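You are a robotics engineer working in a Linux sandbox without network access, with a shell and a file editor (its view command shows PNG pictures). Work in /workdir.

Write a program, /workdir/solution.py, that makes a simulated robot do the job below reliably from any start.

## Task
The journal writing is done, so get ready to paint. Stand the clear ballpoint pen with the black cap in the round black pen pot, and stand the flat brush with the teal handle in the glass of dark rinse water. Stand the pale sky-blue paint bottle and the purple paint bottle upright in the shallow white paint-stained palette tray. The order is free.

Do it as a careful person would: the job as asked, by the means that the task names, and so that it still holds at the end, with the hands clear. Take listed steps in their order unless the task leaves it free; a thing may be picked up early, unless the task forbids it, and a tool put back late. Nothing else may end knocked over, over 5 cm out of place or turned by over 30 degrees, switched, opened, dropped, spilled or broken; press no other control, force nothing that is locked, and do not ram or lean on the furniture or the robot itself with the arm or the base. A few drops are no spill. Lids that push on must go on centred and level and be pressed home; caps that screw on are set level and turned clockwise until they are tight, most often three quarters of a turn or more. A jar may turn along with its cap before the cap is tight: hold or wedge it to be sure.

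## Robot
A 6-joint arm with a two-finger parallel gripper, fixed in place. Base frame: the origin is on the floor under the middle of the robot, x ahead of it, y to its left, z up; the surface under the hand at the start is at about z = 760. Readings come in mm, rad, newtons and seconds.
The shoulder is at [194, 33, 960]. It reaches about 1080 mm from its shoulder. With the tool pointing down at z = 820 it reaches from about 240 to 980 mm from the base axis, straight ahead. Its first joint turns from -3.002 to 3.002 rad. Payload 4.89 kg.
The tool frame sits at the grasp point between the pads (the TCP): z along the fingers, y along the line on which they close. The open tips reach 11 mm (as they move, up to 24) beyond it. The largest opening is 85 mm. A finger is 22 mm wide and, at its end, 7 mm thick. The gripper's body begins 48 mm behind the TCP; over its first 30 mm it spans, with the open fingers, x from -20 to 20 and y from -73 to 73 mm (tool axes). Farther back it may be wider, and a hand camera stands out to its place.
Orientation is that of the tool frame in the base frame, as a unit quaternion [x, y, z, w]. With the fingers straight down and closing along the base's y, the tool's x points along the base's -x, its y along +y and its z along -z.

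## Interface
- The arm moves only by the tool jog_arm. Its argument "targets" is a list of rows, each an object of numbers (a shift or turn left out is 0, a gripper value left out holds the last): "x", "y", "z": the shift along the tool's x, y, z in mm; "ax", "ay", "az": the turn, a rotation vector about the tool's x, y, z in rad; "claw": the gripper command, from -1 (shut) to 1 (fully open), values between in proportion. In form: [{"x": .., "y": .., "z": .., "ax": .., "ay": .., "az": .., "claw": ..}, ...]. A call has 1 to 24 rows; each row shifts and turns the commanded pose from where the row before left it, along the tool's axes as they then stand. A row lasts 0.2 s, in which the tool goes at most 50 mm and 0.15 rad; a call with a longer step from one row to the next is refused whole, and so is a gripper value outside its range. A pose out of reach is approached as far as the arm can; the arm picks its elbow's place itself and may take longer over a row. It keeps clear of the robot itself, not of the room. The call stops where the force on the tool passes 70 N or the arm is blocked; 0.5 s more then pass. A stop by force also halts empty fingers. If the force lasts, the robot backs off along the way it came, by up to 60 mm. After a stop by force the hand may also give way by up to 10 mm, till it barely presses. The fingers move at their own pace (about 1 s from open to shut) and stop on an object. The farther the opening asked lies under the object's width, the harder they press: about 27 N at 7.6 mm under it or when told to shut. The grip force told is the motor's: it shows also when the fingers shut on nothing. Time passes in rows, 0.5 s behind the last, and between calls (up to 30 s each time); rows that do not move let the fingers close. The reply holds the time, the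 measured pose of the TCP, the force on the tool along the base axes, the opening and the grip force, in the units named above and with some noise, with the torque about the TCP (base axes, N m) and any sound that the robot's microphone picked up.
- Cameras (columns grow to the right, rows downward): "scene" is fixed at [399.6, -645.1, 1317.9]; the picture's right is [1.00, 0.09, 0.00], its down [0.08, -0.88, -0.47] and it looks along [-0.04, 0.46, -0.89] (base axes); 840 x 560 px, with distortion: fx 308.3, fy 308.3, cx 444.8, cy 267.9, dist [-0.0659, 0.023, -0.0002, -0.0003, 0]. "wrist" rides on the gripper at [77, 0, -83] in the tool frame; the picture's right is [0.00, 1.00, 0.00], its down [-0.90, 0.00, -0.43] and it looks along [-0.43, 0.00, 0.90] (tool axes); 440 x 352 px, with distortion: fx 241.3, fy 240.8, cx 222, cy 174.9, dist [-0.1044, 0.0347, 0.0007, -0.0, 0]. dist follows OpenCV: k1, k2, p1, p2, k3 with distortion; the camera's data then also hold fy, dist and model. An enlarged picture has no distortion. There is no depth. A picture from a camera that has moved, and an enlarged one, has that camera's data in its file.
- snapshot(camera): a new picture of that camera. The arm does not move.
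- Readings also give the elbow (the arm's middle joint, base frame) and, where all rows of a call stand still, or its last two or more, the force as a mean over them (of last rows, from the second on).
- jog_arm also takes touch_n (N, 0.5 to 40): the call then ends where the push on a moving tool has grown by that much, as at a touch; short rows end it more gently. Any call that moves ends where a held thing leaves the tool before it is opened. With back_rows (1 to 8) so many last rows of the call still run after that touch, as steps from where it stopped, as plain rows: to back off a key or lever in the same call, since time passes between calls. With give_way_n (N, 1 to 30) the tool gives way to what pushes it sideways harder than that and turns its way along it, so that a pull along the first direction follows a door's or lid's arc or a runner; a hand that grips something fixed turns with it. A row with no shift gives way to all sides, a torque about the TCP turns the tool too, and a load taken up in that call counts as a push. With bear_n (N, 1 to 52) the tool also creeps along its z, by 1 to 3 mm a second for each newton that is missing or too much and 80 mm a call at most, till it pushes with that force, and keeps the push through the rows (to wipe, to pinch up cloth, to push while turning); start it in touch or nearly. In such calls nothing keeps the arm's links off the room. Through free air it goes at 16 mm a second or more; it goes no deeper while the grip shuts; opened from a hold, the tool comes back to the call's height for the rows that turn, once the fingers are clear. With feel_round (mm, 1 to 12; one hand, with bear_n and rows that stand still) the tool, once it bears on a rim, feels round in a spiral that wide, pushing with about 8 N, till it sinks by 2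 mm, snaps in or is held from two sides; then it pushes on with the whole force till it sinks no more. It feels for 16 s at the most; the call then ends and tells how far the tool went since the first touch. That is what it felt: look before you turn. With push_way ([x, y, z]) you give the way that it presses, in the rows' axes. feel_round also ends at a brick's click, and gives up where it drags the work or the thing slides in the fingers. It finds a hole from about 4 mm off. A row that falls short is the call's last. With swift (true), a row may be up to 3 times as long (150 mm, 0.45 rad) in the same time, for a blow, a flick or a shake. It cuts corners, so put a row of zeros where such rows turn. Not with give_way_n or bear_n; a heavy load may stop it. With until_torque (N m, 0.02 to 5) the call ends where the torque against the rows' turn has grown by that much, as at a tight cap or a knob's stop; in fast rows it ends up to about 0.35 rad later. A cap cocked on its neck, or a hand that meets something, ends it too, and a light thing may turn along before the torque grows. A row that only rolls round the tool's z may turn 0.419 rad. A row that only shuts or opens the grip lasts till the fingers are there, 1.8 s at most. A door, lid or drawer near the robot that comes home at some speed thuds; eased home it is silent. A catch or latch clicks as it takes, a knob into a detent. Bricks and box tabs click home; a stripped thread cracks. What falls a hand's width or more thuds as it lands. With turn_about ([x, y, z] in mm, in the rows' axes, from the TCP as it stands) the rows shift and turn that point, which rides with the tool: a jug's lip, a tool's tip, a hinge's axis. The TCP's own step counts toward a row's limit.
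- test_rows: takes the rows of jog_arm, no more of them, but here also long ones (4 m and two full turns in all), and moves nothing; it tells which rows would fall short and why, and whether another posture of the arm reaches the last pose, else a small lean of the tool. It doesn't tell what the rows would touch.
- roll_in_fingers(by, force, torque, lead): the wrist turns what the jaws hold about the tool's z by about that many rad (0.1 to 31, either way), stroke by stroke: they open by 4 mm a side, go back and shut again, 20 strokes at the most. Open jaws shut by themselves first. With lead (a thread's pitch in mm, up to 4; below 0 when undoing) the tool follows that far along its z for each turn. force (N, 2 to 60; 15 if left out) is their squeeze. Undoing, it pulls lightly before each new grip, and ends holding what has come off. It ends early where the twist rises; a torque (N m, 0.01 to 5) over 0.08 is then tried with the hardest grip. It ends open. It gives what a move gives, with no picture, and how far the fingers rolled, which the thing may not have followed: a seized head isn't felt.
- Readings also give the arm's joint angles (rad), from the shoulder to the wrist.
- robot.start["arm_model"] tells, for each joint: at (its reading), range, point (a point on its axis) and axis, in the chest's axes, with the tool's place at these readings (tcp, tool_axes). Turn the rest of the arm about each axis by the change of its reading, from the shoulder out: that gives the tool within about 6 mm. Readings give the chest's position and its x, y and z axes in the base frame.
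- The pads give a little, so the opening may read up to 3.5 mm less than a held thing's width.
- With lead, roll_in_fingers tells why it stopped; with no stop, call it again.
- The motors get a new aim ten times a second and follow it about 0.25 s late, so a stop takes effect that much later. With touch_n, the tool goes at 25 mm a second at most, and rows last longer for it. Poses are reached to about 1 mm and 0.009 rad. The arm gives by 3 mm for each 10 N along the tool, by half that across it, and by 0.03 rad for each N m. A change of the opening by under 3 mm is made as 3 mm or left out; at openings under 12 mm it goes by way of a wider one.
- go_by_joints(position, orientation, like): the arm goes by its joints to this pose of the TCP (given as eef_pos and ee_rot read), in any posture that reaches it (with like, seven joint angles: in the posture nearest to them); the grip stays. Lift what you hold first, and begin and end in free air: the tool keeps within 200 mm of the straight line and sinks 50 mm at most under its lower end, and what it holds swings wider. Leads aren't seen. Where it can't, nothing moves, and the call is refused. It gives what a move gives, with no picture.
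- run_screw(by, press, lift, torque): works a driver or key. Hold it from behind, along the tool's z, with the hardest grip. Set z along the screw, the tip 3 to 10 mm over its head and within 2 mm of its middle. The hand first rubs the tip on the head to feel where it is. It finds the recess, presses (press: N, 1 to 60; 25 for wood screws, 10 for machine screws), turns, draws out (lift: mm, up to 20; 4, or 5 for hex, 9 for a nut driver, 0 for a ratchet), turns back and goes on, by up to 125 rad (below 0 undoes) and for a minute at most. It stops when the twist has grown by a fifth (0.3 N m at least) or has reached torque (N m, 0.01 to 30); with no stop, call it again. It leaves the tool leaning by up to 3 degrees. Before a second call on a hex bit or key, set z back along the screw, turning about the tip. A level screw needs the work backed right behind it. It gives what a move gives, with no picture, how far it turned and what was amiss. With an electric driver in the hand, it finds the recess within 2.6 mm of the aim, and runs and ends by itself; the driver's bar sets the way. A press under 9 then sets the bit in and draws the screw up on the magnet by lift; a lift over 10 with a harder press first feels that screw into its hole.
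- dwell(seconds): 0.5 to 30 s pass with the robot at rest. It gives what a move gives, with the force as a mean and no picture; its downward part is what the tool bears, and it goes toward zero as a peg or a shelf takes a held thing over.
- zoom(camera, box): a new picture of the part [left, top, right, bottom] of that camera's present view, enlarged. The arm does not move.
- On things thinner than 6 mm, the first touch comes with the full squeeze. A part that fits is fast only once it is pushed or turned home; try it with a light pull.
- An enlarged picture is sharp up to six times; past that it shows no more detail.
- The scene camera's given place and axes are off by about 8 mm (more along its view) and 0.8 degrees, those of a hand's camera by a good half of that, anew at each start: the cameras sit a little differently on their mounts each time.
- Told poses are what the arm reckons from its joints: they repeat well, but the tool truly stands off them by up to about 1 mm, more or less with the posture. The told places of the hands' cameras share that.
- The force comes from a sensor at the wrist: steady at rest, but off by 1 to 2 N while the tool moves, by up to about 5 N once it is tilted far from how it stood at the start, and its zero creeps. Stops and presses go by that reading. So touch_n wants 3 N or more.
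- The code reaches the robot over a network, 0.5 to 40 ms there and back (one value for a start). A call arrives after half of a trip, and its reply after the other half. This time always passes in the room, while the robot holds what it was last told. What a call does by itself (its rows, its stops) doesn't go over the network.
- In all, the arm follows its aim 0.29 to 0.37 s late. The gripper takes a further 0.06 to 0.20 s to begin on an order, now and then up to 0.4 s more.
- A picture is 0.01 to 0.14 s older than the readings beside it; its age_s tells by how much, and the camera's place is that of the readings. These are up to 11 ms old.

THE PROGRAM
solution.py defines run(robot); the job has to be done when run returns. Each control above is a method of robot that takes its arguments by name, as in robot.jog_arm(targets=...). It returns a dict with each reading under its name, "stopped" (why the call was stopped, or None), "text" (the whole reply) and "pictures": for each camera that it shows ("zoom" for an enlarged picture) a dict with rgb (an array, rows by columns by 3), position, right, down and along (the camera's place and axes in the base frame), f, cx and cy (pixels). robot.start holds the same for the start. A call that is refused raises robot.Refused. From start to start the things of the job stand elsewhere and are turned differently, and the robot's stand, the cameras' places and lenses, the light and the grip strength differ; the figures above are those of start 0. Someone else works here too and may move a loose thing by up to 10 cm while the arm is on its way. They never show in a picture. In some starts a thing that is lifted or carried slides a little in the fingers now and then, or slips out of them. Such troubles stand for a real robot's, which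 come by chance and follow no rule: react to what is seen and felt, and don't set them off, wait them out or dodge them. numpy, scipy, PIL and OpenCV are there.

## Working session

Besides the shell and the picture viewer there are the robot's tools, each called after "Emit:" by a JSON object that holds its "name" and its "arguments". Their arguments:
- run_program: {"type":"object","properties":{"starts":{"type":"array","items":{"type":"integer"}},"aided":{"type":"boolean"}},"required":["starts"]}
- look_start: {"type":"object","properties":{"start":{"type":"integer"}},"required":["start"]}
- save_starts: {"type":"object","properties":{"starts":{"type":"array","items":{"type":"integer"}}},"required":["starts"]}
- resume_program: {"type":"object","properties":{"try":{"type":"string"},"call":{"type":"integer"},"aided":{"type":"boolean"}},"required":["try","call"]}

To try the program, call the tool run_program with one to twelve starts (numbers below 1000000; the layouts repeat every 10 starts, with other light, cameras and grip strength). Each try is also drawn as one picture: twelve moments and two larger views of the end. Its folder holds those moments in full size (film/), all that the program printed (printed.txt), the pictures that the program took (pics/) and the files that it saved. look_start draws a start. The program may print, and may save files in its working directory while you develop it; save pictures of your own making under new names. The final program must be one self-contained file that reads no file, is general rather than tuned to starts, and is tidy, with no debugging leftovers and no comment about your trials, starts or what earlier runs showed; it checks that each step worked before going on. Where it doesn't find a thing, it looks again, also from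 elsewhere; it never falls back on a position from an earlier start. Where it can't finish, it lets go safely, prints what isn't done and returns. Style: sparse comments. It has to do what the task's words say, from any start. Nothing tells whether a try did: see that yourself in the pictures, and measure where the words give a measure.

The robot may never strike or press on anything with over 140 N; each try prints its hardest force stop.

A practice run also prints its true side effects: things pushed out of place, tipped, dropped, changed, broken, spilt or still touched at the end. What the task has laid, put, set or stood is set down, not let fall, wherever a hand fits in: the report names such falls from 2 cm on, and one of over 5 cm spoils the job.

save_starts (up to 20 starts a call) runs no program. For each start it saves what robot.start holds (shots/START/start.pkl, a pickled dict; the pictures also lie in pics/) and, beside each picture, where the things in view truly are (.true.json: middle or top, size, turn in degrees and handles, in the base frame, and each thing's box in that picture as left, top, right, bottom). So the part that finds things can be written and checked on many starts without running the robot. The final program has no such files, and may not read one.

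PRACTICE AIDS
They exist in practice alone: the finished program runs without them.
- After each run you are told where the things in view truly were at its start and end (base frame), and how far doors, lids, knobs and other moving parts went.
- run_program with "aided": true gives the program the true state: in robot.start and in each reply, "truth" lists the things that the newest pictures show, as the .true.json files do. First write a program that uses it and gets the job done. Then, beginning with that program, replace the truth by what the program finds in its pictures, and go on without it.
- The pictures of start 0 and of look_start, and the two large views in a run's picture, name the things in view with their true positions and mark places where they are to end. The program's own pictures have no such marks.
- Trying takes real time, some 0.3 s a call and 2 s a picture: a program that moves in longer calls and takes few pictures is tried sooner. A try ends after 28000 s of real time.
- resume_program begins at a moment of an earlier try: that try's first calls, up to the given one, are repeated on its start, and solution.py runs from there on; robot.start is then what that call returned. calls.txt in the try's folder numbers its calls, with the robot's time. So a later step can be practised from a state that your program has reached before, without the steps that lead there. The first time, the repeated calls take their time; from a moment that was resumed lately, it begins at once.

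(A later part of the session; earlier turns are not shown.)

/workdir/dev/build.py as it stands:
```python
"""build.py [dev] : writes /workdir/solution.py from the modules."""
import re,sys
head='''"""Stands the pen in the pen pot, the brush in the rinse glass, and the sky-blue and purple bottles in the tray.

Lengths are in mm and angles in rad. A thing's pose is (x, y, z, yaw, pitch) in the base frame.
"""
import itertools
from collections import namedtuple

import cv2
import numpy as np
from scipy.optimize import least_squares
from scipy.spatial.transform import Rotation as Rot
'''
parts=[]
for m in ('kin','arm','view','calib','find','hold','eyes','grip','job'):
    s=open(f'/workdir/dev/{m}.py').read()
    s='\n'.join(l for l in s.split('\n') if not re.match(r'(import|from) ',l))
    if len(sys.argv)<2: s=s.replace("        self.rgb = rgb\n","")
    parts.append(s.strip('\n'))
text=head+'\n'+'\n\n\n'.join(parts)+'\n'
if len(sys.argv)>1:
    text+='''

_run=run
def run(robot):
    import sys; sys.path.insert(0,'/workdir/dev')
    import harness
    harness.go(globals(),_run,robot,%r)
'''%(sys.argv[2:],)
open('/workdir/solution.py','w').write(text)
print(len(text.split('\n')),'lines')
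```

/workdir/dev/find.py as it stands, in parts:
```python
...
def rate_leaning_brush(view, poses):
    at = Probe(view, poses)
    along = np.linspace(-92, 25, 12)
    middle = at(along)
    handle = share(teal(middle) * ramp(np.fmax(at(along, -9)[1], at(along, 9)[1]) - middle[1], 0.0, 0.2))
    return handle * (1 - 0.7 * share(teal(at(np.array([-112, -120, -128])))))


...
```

```bash
cd /workdir/runs; sed -n '/FORCED DROP pen/,$p' 038_start337/log.txt | sed -n '43,62p' | cut -c1-190; ls 038_start337; cat 038_start337/printed.txt; for r in 022_start230 022_start233 022_start236 022_start239 031_start233 031_start302 031_start304; do echo == $r; grep -E 'PLAN|FORCED' $r/log.txt | cut -c1-150;  grep -A9 '>> set_anew' $r/log.txt | cut -c1-150 | head -10; done 2>&1 | head -90
```

```text
      t=466.7 p=[360.9, -565.9, 884.2] a=[175.0, 59.0, 0.0] w=11.5 g=28.9 F=[-0.6, -3.6, 2.0] stopped in row 20: TOUCH 
      t=468.7 p=[361.0, -565.9, 885.6] a=[175.0, 59.0, 0.0] w=32.3 g=0.1 F=[-1.2, -3.7, 0.8]  
      t=470.1 p=[416.7, -570.4, 919.3] a=[175.0, 59.0, 0.0] w=32.3 g=0.1 F=[-1.3, -4.1, 1.3]  
   stand_stick (pen [385.8, -567.7, 857.0, 0.0, 90.0] False) -> True
>> is_home (pen)
      t=473.4 p=[331.9, -574.2, 971.9] a=[-172.0, -14.0, 0.0] w=84.8 g=0.0 F=[0.7, 0.8, 0.2]  
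      #76 real 541s 
   examine (pot [385.8, -567.7, 857.0, 0.0, 90.0]) -> (0.96 [384.0, -568.5, 857.0, 0.0, 90.0] _)
   locate (pot) -> ([384.0, -568.5, 857.0, 0.0, 90.0] _)
   leaning 0.93 with last 0.0
      t=477.4 p=[384.3, -566.4, 996.6] a=[-97.0, 10.0, 0.0] w=84.8 g=0.0 F=[0.5, -0.9, -0.1]  
      #77 real 546s 
   leaning 0.85 with last 0.85
   is_home (pen) -> True
>> is_home (blue)
      t=482.6 p=[403.9, 175.8, 971.1] a=[-68.0, -14.0, 0.0] w=84.8 g=0.0 F=[0.0, -0.5, -0.3]  
      #78 real 550s 
   examine (tray [382.1, 226.1, 777.0, 96.4, 0.0]) -> (0.98 [382.2, 226.1, 777.0, 96.5, 0.0] _)
   locate (tray) -> ([382.2, 226.1, 777.0, 96.5, 0.0] _)
      t=485.1 p=[407.1, 147.0, 971.9] a=[-68.0, -14.0, 0.0] w=84.8 g=0.0 F=[0.0, 0.3, 0.3]  
calls.txt
film
film.png
log.txt
pics
printed.txt
solution.py
views.pkl
the purple slipped out of the fingers; looking for it
the brush slipped out of the fingers; looking for it
the pen slipped out of the fingers; looking for it
Done: the pen, the brush and both bottles are in their places.
== 022_start230
PLAN {'blue': 61.147528976000416, 'purple': 33.86009372151616, 'brush': 28.089073720662732, 'pen': 42.64764833301892}
FORCED DROP blue 61
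FORCED DROP purple 34
FORCED DROP brush 28
FORCED DROP pen 43
>> set_anew (brush)
      t=292.4 p=[495.3, -297.7, 996.7] a=[29.0, -0.0] w=85.1 F=[-0.7, -0.9, -0.7]  
      t=293.9 p=[495.3, -297.8, 996.7] a=[29.0, -0.0] w=50.4 F=[-0.5, -1.0, -0.6]  
      t=297.5 p=[495.4, -297.4, 922.0] a=[29.0, -0.0] w=50.4 F=[-0.4, -0.3, -0.6]  
      t=299.2 p=[495.5, -297.7, 922.2] a=[29.0, -0.0] w=6.8 F=[0.2, -1.4, -0.1]  
      t=300.7 p=[494.7, -297.2, 951.8] a=[29.0, -0.0] w=6.8 F=[-0.1, 0.0, -1.0]  
      t=305.5 p=[494.9, -297.5, 923.6] a=[29.0, -0.0] w=6.8 F=[-0.5, -0.4, 1.2] stopped in row 21: TOUCH 
      t=307.2 p=[494.8, -297.5, 923.5] a=[29.0, -0.0] w=50.0 F=[-0.5, 0.1, 0.5]  
      t=308.7 p=[494.5, -297.2, 988.7] a=[29.0, -0.0] w=50.0 F=[-0.1, 0.0, -1.1]  
   set_anew (brush) -> None
== 022_start233
PLAN {'blue': 61.147528976000416, 'purple': 33.86009372151616, 'brush': 28.089073720662732, 'pen': 42.64764833301892}
FORCED DROP blue 61
FORCED DROP purple 34
FORCED DROP brush 28
FORCED DROP pen 43
>> set_anew (brush)
      t=281.4 p=[540.5, -39.0, 987.7] a=[64.0, -0.0] w=84.6 F=[0.0, 0.1, 0.0]  
      t=282.8 p=[540.5, -39.0, 987.7] a=[64.0, -0.0] w=49.9 F=[-0.5, -0.1, -0.1]  
      t=286.5 p=[540.5, -39.0, 912.5] a=[64.0, -0.0] w=49.9 F=[0.9, -0.4, 0.9]  
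      t=288.1 p=[540.7, -39.0, 912.8] a=[64.0, -0.0] w=6.6 F=[1.5, -0.3, 1.2]  
      t=289.5 p=[539.9, -38.6, 942.8] a=[64.0, -0.0] w=6.6 F=[0.5, -0.1, -0.2]  
      t=294.3 p=[540.3, -38.7, 914.3] a=[64.0, -0.0] w=6.6 F=[1.0, -0.6, 0.9] stopped in row 21: TOUCH 
      t=295.7 p=[540.1, -38.6, 914.2] a=[64.0, -0.0] w=50.3 F=[0.7, 0.1, 1.0]  
      t=297.1 p=[540.1, -38.5, 980.1] a=[64.0, -0.0] w=50.3 F=[0.5, -0.3, 0.4]  
   set_anew (brush) -> None
== 022_start236
PLAN {'blue': 61.147528976000416, 'purple': 33.86009372151616, 'brush': 28.089073720662732, 'pen': 42.64764833301892}
FORCED DROP blue 61
FORCED DROP purple 34
FORCED DROP brush 28
FORCED DROP pen 43
>> set_anew (brush)
      t=307.2 p=[580.8, -144.6, 991.3] a=[-62.0, -0.0] w=85.3 F=[-0.5, 0.2, -0.4]  
      t=309.1 p=[580.9, -144.6, 991.3] a=[-62.0, -0.0] w=50.4 F=[-0.4, -0.1, -0.4]  
      t=312.8 p=[581.0, -144.8, 916.7] a=[-62.0, -0.0] w=50.4 F=[0.2, -0.2, -0.1]  
      t=314.5 p=[581.0, -144.8, 916.7] a=[-62.0, -0.0] w=7.1 F=[-0.3, -0.1, -0.3]  
      t=316.0 p=[580.8, -144.5, 946.7] a=[-62.0, -0.0] w=0.0 F=[0.0, -0.1, -0.4] stopped in row 3: the held thing left the tool 
      t=322.6 p=[580.4, -144.2, 908.1] a=[-62.0, -0.0] w=0.0 F=[-0.1, 0.2, 0.8]  
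      t=324.3 p=[580.7, -144.6, 907.8] a=[-62.0, -0.0] w=50.4 F=[0.0, -0.1, -0.2]  
      t=325.8 p=[580.8, -144.5, 972.2] a=[-62.0, -0.0] w=50.4 F=[0.1, -0.3, -0.3]  
   set_anew (brush) -> None
== 022_start239
PLAN {'blue': 61.147528976000416, 'purple': 33.86009372151616, 'brush': 28.089073720662732, 'pen': 42.64764833301892}
FORCED DROP blue 61
FORCED DROP purple 34
FORCED DROP brush 28
FORCED DROP pen 43
>> set_anew (brush)
      t=386.2 p=[496.0, 46.3, 996.3] a=[59.0, -0.0] w=85.2 F=[1.0, -0.3, 0.3]  
      t=387.7 p=[495.9, 46.4, 996.3] a=[59.0, -0.0] w=50.3 F=[1.0, -0.6, 0.2]  
      t=391.4 p=[496.0, 46.4, 921.6] a=[59.0, -0.0] w=50.3 F=[0.9, -0.6, 0.9]  
      t=393.1 p=[496.3, 46.5, 922.4] a=[59.0, -0.0] w=6.5 F=[1.8, -0.5, 3.1]  
      t=394.4 p=[495.4, 47.2, 950.3] a=[59.0, -0.0] w=6.5 F=[0.6, -0.4, -0.5]  
      t=399.0 p=[495.5, 46.8, 923.2] a=[59.0, 0.0] w=6.5 F=[0.8, -0.8, 0.3] stopped in row 20: TOUCH 
      t=400.6 p=[495.6, 46.7, 923.2] a=[59.0, 0.0] w=50.0 F=[0.2, -0.2, 0.4]  
      t=402.1 p=[495.3, 47.2, 988.4] a=[59.0, 0.0] w=50.0 F=[0.6, -0.3, -0.6]  
   set_anew (brush) -> None
== 031_start233
PLAN {'blue': 61.147528976000416, 'purple': 33.86009372151616, 'brush': 28.089073720662732, 'pen': 42.64764833301892}
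FORCED DROP blue 61
FORCED DROP purple 34
FORCED DROP brush 28
FORCED DROP pen 43
>> set_anew (brush)
      t=304.6 p=[458.3, -51.5, 993.9] a=[130.0, -0.0] w=84.6 g=0.2 F=[0.6, -0.3, 0.0]  
      t=306.1 p=[458.4, -51.6, 993.9] a=[130.0, -0.0] w=49.9 g=0.0 F=[0.4, -0.2, 0.3]  
      t=309.9 p=[458.7, -51.7, 918.1] a=[130.0, -0.0] w=49.9 g=0.0 F=[0.5, 0.4, 1.1]  
      t=311.5 p=[458.7, -51.7, 918.2] a=[130.0, -0.0] w=6.6 g=21.7 F=[0.4, 0.4, 1.2]  
      t=312.9 p=[458.5, -51.5, 948.9] a=[130.0, -0.0] w=6.6 g=21.4 F=[0.4, 0.0, -0.8]  
      t=318.0 p=[458.6, -51.5, 918.3] a=[130.0, -0.0] w=6.6 g=21.5 F=[0.7, 0.1, 1.6] stopped in row 23: TOUCH 
      t=319.4 p=[458.6, -51.5, 918.3] a=[130.0, -0.0] w=50.3 g=0.1 F=[0.5, 0.4, 1.6]  
      t=320.8 p=[458.4, -51.4, 983.2] a=[130.0, -0.0] w=50.3 g=0.2 F=[0.3, 0.1, 0.1]  
   set_anew (brush) -> None
== 031_start302
PLAN {'blue': 61.147528976000416, 'purple': 33.86009372151616, 'brush': 28.089073720662732, 'pen': 42.64764833301892}
FORCED DROP blue 61
FORCED DROP purple 34
FORCED DROP brush 28
FORCED DROP pen 43
>> set_anew (brush)
      t=309.1 p=[464.7, -87.7, 997.4] a=[51.0, -0.0] w=85.3 g=0.1 F=[-0.4, -0.4, -0.3]  
      t=310.7 p=[464.7, -87.7, 997.5] a=[51.0, -0.0] w=50.4 g=0.0 F=[-0.2, 0.0, -0.5]  
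      t=314.6 p=[465.0, -87.2, 922.2] a=[51.0, -0.0] w=50.4 g=0.1 F=[0.2, 0.2, 0.5]  
```

```bash
cd /workdir/dev; python build.py dev; sed -n '250,275p' ../runs/033_start315/calls.txt | cut -c1-150
```

```text
1326 lines
250 342.7 s jog_arm
251 344.1 s jog_arm
252 344.2 s test_rows
253 346.6 s jog_arm
254 347.4 s jog_arm
255 347.4 s snapshot
256 348.0 s test_rows
257 353.4 s jog_arm
258 356.8 s jog_arm
259 357.6 s jog_arm
260 357.6 s snapshot
261 357.7 s test_rows
262 362.9 s jog_arm
263 363.8 s jog_arm
264 363.8 s snapshot
265 363.8 s test_rows
266 365.5 s jog_arm
267 366.3 s jog_arm
268 366.3 s snapshot
269 366.9 s test_rows
270 369.9 s jog_arm
271 370.7 s jog_arm
272 370.7 s snapshot
273 371.4 s test_rows
274 372.4 s jog_arm
275 373.2 s jog_arm
```

Emit:
{"name": "resume_program", "arguments": {"try": "033_start315", "call": 264, "aided": true}}

```text
start 315: the program ran to its end; ended at 649 s after 219 calls; force stops 0; side effects: paint bottle was let fall 5 cm into its place; picture: runs/039_start315/film.png
truly, at the start (base frame, mm): ballpoint pen middle [674.0, -211.0, 768.0], turned -130.0 degrees; pen pot middle [368.0, -457.0, 809.0], turned 174.0 degrees; flat brush middle [391.0, -219.0, 765.0], turned -127.0 degrees; rinse glass middle [490.0, 86.0, 800.0], turned -87.0 degrees; paint bottle middle [873.0, 303.0, 807.0], turned 82.0 degrees; palette tray top [434.0, 318.0, 764.0], turned -82.0 degrees; paint bottle middle [899.0, 280.0, 807.0], turned -28.0 degrees; pen cap middle [631.0, -265.0, 769.0], turned -130.0 degrees; paint towel middle [750.0, -329.0, 774.0], its own corners [[695.0, -231.0, 766.0], [690.0, -240.0, 772.0], [677.0, -242.0, 776.0], [702.0, -232.0, 783.0]], 27% lying open; written journal page middle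 [812.0, -89.0, 775.0], turned to -0.0 degrees (shut 0.0, open 181.0); art journal middle [815.0, -89.0, 769.0], turned -61.0 degrees; journal front pages middle [748.0, 29.0, 771.0], turned to 180.8 degrees (shut 0.0, open 183.0)
truly, at the end (base frame, mm): ballpoint pen middle [363.0, -454.0, 823.0], turned 133.0 degrees; pen pot middle [368.0, -457.0, 809.0], turned 174.0 degrees; flat brush middle [487.0, 118.0, 845.0], turned -91.0 degrees; rinse glass middle [490.0, 86.0, 800.0], turned -87.0 degrees; paint bottle middle [440.0, 281.0, 808.0], turned 44.0 degrees; palette tray top [434.0, 318.0, 764.0], turned -82.0 degrees; paint bottle middle [442.0, 394.0, 808.0], turned -45.0 degrees; pen cap middle [324.0, -446.0, 878.0], turned 133.0 degrees; kraft art board middle [632.0, -505.0, 761.0], turned 3.0 degrees; wooden stamp middle [655.0, -670.0, 773.0], turned -93.0 degrees
truly, parts that move: written journal page turns from 0 (shut) to 181 (open) degrees: -0 at the start, -0 to -0 on the way, -0 at the end; journal front pages turns from 0 (shut) to 183 (open) degrees: 180.8 at the start, 180.8 to 180.8 on the way, 180.8 at the end; blue paint flip lid turns from 0 (shut) to 150 (open) degrees: -0 at the start, -0 to 0.3 on the way, -0 at the end; pink paint flip lid turns from 0 (shut) to 150 (open) degrees: -0 at the start, -0 to -0 on the way, -0 at the end; purple paint flip lid turns from 0 (shut) to 150 (open) degrees: -0 at the start, -0 to 0.2 on the way, -0 at the end; pink clip jaw turns from 0 (shut) to 34 (open) degrees: 11.9 at the start, 11.9 to 11.9 on the way, 11.9 at the end; stamp case lid turns from 0 (shut) to 175 (open) degrees: -0 at the start, -0 to -0 on the way, -0 at the end; heat tool switch slides from 0 (shut) to 12 (open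) mm: 0 at the start, 0 to 0 on the way, 0 at the end
the pen has shifted in the fingers
Done: the pen, the brush and both bottles are in their places.
```

```bash
cd /workdir/runs; sed -n '/is_home (brush)/,$p' 039_start315/log.txt | head -75 | cut -c1-170; cat 033_start315/printed.txt; sed -n '60,135p' 033_start315/calls.txt | grep -v -E 'snapshot|test_rows' | tr '\n' ';' | cut -c1-1500
```

```text
>> is_home (brush)
      t=454.2 p=[523.5, 128.8, 967.1] a=[52.0, -14.0, 0.0] w=85.2 g=0.0 F=[0.2, 1.1, -1.0]  
      #22 real 73s [-3.   4.4  9.9]
   examine (glass [490.3, 85.9, 840.0, 0.0, 90.0]) -> (0.65 [490.6, 85.9, 840.0, 0.0, 90.0] _)
   locate (glass) -> ([490.6, 85.9, 840.0, 0.0, 90.0] _)
   leaning 0.92 with last 
      t=457.0 p=[481.8, 82.5, 996.2] a=[22.0, 10.0, 0.0] w=85.2 g=0.1 F=[-0.6, 0.4, -0.4]  
      #23 real 76s 
   leaning 0.8 with last 0.42
      t=463.1 p=[500.3, 89.5, 997.0] a=[-157.0, 10.0, 0.0] w=85.2 g=0.0 F=[0.0, 0.6, -0.7]  
      #24 real 80s 
   leaning 0.92 with last 0.25
   is_home (brush) -> False
>> pick (brush)
      t=470.1 p=[463.3, 57.6, 966.1] a=[-112.0, -14.0, 0.0] w=85.2 g=0.1 F=[-0.4, 0.6, 0.3]  
      #25 real 88s 
   examine (brush [484.3, 107.9, 844.0, 295.9, 0.0]) -> (0.99 [482.9, 107.8, 844.0, 295.0, 0.0] _)
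   locate (brush) -> ([482.9, 107.8, 844.0, 295.0, 0.0] _)
      t=478.5 p=[470.0, 134.9, 957.3] a=[115.0, -0.0, 0.0] w=85.2 g=0.1 F=[0.0, 0.2, -0.7]  
      #26 real 95s 
   follow_up brush (0.79 [480.8, 112.1, 844.0, 295.2, 0.0]) ok
      t=480.8 p=[467.9, 139.4, 958.4] a=[115.0, -0.0, 0.0] w=30.3 g=0.1 F=[-0.1, 0.0, -0.7]  
      t=484.0 p=[468.3, 139.4, 895.9] a=[115.0, -0.0, 0.0] w=30.3 g=0.0 F=[-0.1, 0.4, -0.6]  
      #27 real 99s 
   follow_up brush (0.80 [480.2, 111.8, 844.0, 294.7, 0.0]) ok
   grasp brush final True open 30 cost 1.2 there [468.  139.3 862.9] end [130.   0.  19.]
      t=486.4 p=[467.9, 139.2, 876.7] a=[115.0, -0.0, 0.0] w=30.3 g=0.1 F=[-0.1, 0.5, 0.3]  
      t=490.8 p=[467.7, 139.3, 848.8] a=[115.0, -0.0, 0.0] w=30.3 g=0.1 F=[0.2, 0.5, 0.1]  
      t=493.1 p=[467.5, 139.2, 862.6] a=[115.0, -0.0, 0.0] w=8.4 g=35.1 F=[0.2, 0.3, -0.6]  
      t=494.4 p=[467.9, 139.5, 922.3] a=[115.0, -0.0, 0.0] w=8.4 g=35.2 F=[-0.1, 0.6, -1.0]  
   pick (brush) -> True
      t=496.9 p=[416.6, 150.7, 1023.3] a=[83.0, -14.0, 0.0] w=8.4 g=34.9 F=[0.5, 0.7, -0.8]  
      #28 real 110s 
   examine (glass [490.6, 85.9, 840.0, 0.0, 90.0]) -> (0.96 [490.5, 85.8, 840.0, 0.0, 90.0] _)
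   locate (glass) -> ([490.5, 85.8, 840.0, 0.0, 90.0] _)
>> stand_stick (brush [490.5, 85.8, 840.0, 0.0, 90.0] False)
      t=501.1 p=[494.2, 136.5, 991.2] a=[85.0, 59.0, 0.0] w=8.4 g=35.2 F=[-0.8, 0.9, -0.7]  
      #29 real 114s 
   hold brush 130 [133.   0.  21.] 2
      t=504.7 p=[495.8, 136.1, 951.3] a=[85.0, 59.0, 0.0] w=8.4 g=34.3 F=[-0.4, 1.0, -0.2]  
      t=507.1 p=[493.6, 115.1, 912.1] a=[85.0, 59.0, 0.0] w=8.4 g=35.6 F=[-0.4, 1.0, 0.0]  
      #30 real 122s 
   hold brush 130 [133.   0.  22.] 2
   rate_again (_ glass _) -> 0.00
      t=509.6 p=[495.1, 136.1, 961.3] a=[85.0, 59.0, 0.0] w=8.4 g=34.6 F=[-0.6, 1.0, -0.9]  
      t=510.6 p=[494.7, 137.0, 991.4] a=[85.0, 59.0, 0.0] w=8.4 g=35.0 F=[0.1, 1.1, -0.7]  
   stand_stick (brush [490.5, 85.8, 840.0, 0.0, 90.0] False) -> False
      t=513.6 p=[416.4, 151.0, 1024.0] a=[83.0, -14.0, 0.0] w=8.4 g=34.6 F=[0.4, 0.6, -0.8]  
      #31 real 130s 
   examine (glass [490.5, 85.8, 840.0, 0.0, 90.0]) -> (0.97 [490.4, 85.7, 840.0, 0.0, 90.0] _)
   locate (glass) -> ([490.4, 85.7, 840.0, 0.0, 90.0] _)
>> stand_stick (brush [490.4, 85.7, 840.0, 0.0, 90.0] True)
      t=517.7 p=[495.7, 136.1, 991.5] a=[85.0, 59.0, 0.0] w=8.4 g=34.6 F=[-0.5, 1.0, -0.4]  
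      #32 real 134s 
   hold brush 130 [133.   0.  22.] 2
      t=521.3 p=[493.7, 136.2, 950.5] a=[85.0, 59.0, 0.0] w=8.4 g=35.0 F=[-0.3, 1.0, 0.1]  
      t=523.7 p=[492.3, 114.3, 911.4] a=[85.0, 59.0, 0.0] w=8.4 g=34.8 F=[0.1, 1.0, -0.2]  
      #33 real 142s 
   hold brush 130 [133.   0.  22.] 2
      t=528.7 p=[492.0, 115.1, 891.7] a=[85.0, 59.0, 0.0] w=8.4 g=34.9 F=[-0.4, 0.7, -0.3] stopped in row 16: TOUCH 
      t=530.7 p=[491.9, 115.3, 893.5] a=[85.0, 59.0, 0.0] w=32.1 g=0.2 F=[-0.1, 0.9, -0.2]  
      t=532.1 p=[486.9, 60.2, 927.3] a=[85.0, 59.0, 0.0] w=32.1 g=0.1 F=[0.0, 1.0, -0.7]  
   stand_stick (brush [490.4, 85.7, 840.0, 0.0, 90.0] True) -> True
>> is_home (brush)
      t=535.7 p=[446.9, 118.8, 990.2] a=[143.0, -14.0, 0.0] w=84.9 g=0.1 F=[-0.2, 0.0, -0.1]  
      #34 real 155s 
   examine (glass [490.4, 85.7, 840.0, 0.0, 90.0]) -> (0.86 [490.0, 85.8, 840.0, 0.0, 90.0] _)
   locate (glass) -> ([490.0, 85.8, 840.0, 0.0, 90.0] _)
   leaning 1.0 with last 0.46
      t=539.1 p=[498.0, 80.7, 996.4] a=[142.0, 10.0, 0.0] w=84.9 g=0.1 F=[-0.2, 0.4, 0.1]  
      #35 real 158s 
   leaning 0.99 with last 0.99
   is_home (brush) -> True
>> is_home (pen)
      t=543.0 p=[402.1, -415.0, 974.9] a=[52.0, -14.0, 0.0] w=84.9 g=0.1 F=[0.6, 0.7, -1.2]  
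the purple slipped out of the fingers; looking for it
the purple slipped out of the fingers; looking for it
the brush has shifted in the fingers
the hand could not get at the brush
there is no way for the arm
the hand could not get at the brush
there is no way for the arm
there is no way for the arm
there is no way for the arm
the hand could not get at the brush
the hand could not get at the brush
the hand could not get at the brush
there is no way for the arm
the hand could not get at the brush
there is no way for the arm
there is no way for the arm
there is no way for the arm
Not done: the brush is not standing in the glass.
60 85.5 s jog_arm;61 86.3 s jog_arm;63 93.4 s jog_arm;64 94.2 s jog_arm;66 95.9 s jog_arm;67 96.7 s jog_arm;69 99.6 s jog_arm;70 100.4 s jog_arm;72 102.1 s jog_arm;73 104.1 s jog_arm;74 104.9 s jog_arm;76 108.5 s jog_arm;77 109.7 s jog_arm;78 111.1 s jog_arm;79 114.9 s jog_arm;80 115.7 s jog_arm;82 118.0 s jog_arm;83 122.2 s jog_arm;84 123.0 s jog_arm;86 126.3 s jog_arm;87 127.5 s jog_arm;88 128.9 s jog_arm;90 130.5 s jog_arm;91 131.4 s jog_arm;94 132.8 s jog_arm;95 133.6 s jog_arm;98 134.8 s jog_arm;99 135.6 s jog_arm;102 139.0 s jog_arm;103 139.8 s jog_arm;105 141.3 s jog_arm;106 142.1 s jog_arm;108 145.9 s jog_arm;109 146.7 s jog_arm;111 148.2 s jog_arm;112 150.2 s jog_arm;113 151.1 s jog_arm;115 154.3 s jog_arm;116 155.8 s jog_arm;117 157.2 s jog_arm;118 159.5 s jog_arm;119 161.3 s jog_arm;120 162.1 s jog_arm;122 164.8 s jog_arm;123 165.6 s jog_arm;125 167.1 s jog_arm;126 167.9 s jog_arm;128 171.5 s jog_arm;129 172.3 s jog_arm;131 173.8 s jog_arm;132 176.6 s jog_arm;133 177.4 s jog_arm;135 180.3 s jog_arm;
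```

View /workdir/runs/039_start315/film.png

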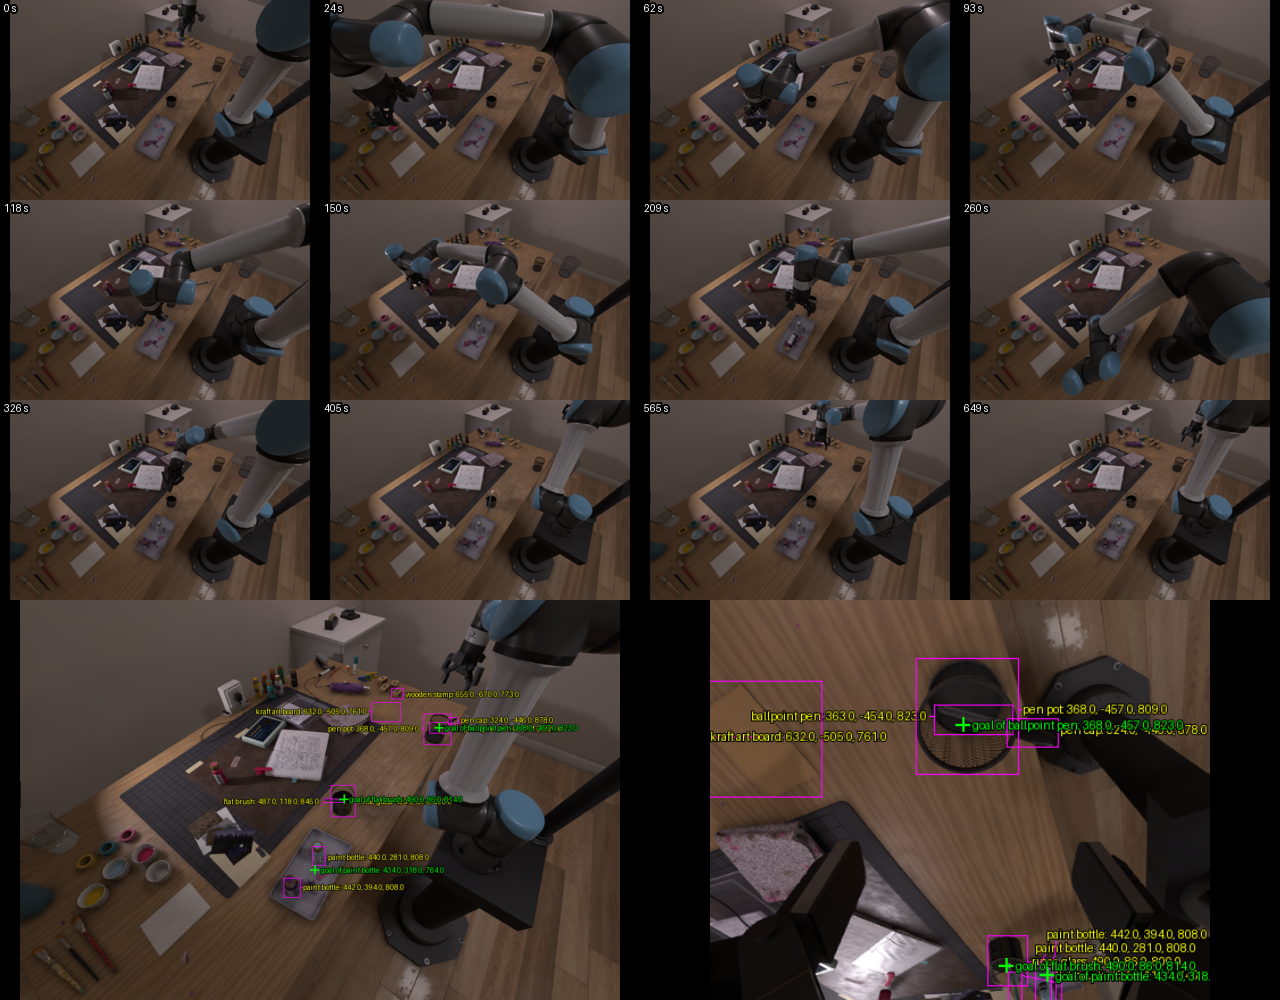

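```bash
cd /workdir/runs; python - <<'E'
import glob,re,numpy as np
T={};F={}
for f in sorted(glob.glob('0[23]*/log.txt')):
    last=[]
    for l in open(f):
        if '>> is_home' in l: last=[]
        m=re.match(r'\s+leaning ([\d.]+) with last ([\d.]*)',l)
        if m: last.append((float(m[1]),float(m[2] or 0)))
        m=re.match(r'\s+is_home \((brush|pen)\) -> (\w+)',l)
        if m and len(last)>1: (T if m[2]=='True' else F).setdefault(m[1],[]).append((max(b for a,b in last[1:]),len(last),f[:12]))
for n in T: print(n,len(T[n]),'true',sorted(T[n])[:10],'\n  false',sorted(F.get(n,[]))[-6:])
E
```

```text
brush 118 true [(0.8, 2, '022_start236'), (0.86, 2, '031_start304'), (0.88, 2, '031_start302'), (0.89, 2, '034_start314'), (0.9, 2, '020_start214'), (0.91, 2, '034_start314'), (0.92, 2, '020_start203'), (0.92, 2, '022_start233'), (0.92, 2, '022_start233'), (0.92, 2, '022_start233')] 
  false [(0.03, 3, '038_start337'), (0.42, 3, '039_start315')]
pen 113 true [(0.41, 3, '032_start305'), (0.44, 3, '025_start245'), (0.47, 2, '021_start225'), (0.48, 2, '021_start225'), (0.52, 2, '020_start214'), (0.53, 2, '031_start304'), (0.55, 2, '025_start245'), (0.6, 2, '020_start211'), (0.6, 2, '025_start241'), (0.61, 2, '020_start211')] 
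  false []
```

```bash
cd /workdir/dev; sed -i 's/    return handle \* (1 - 0.7 \* share(teal(at(np.array(\[-112, -120, -128\])))))/    return handle ** 1.5 * (1 - 0.7 * share(teal(at(np.array([-112, -120, -128])))))/' find.py; grep -n 'handle \*\* 1.5' find.py; python build.py dev
```

```text
184:    return handle ** 1.5 * (1 - 0.7 * share(teal(at(np.array([-112, -120, -128])))))
1326 lines
```

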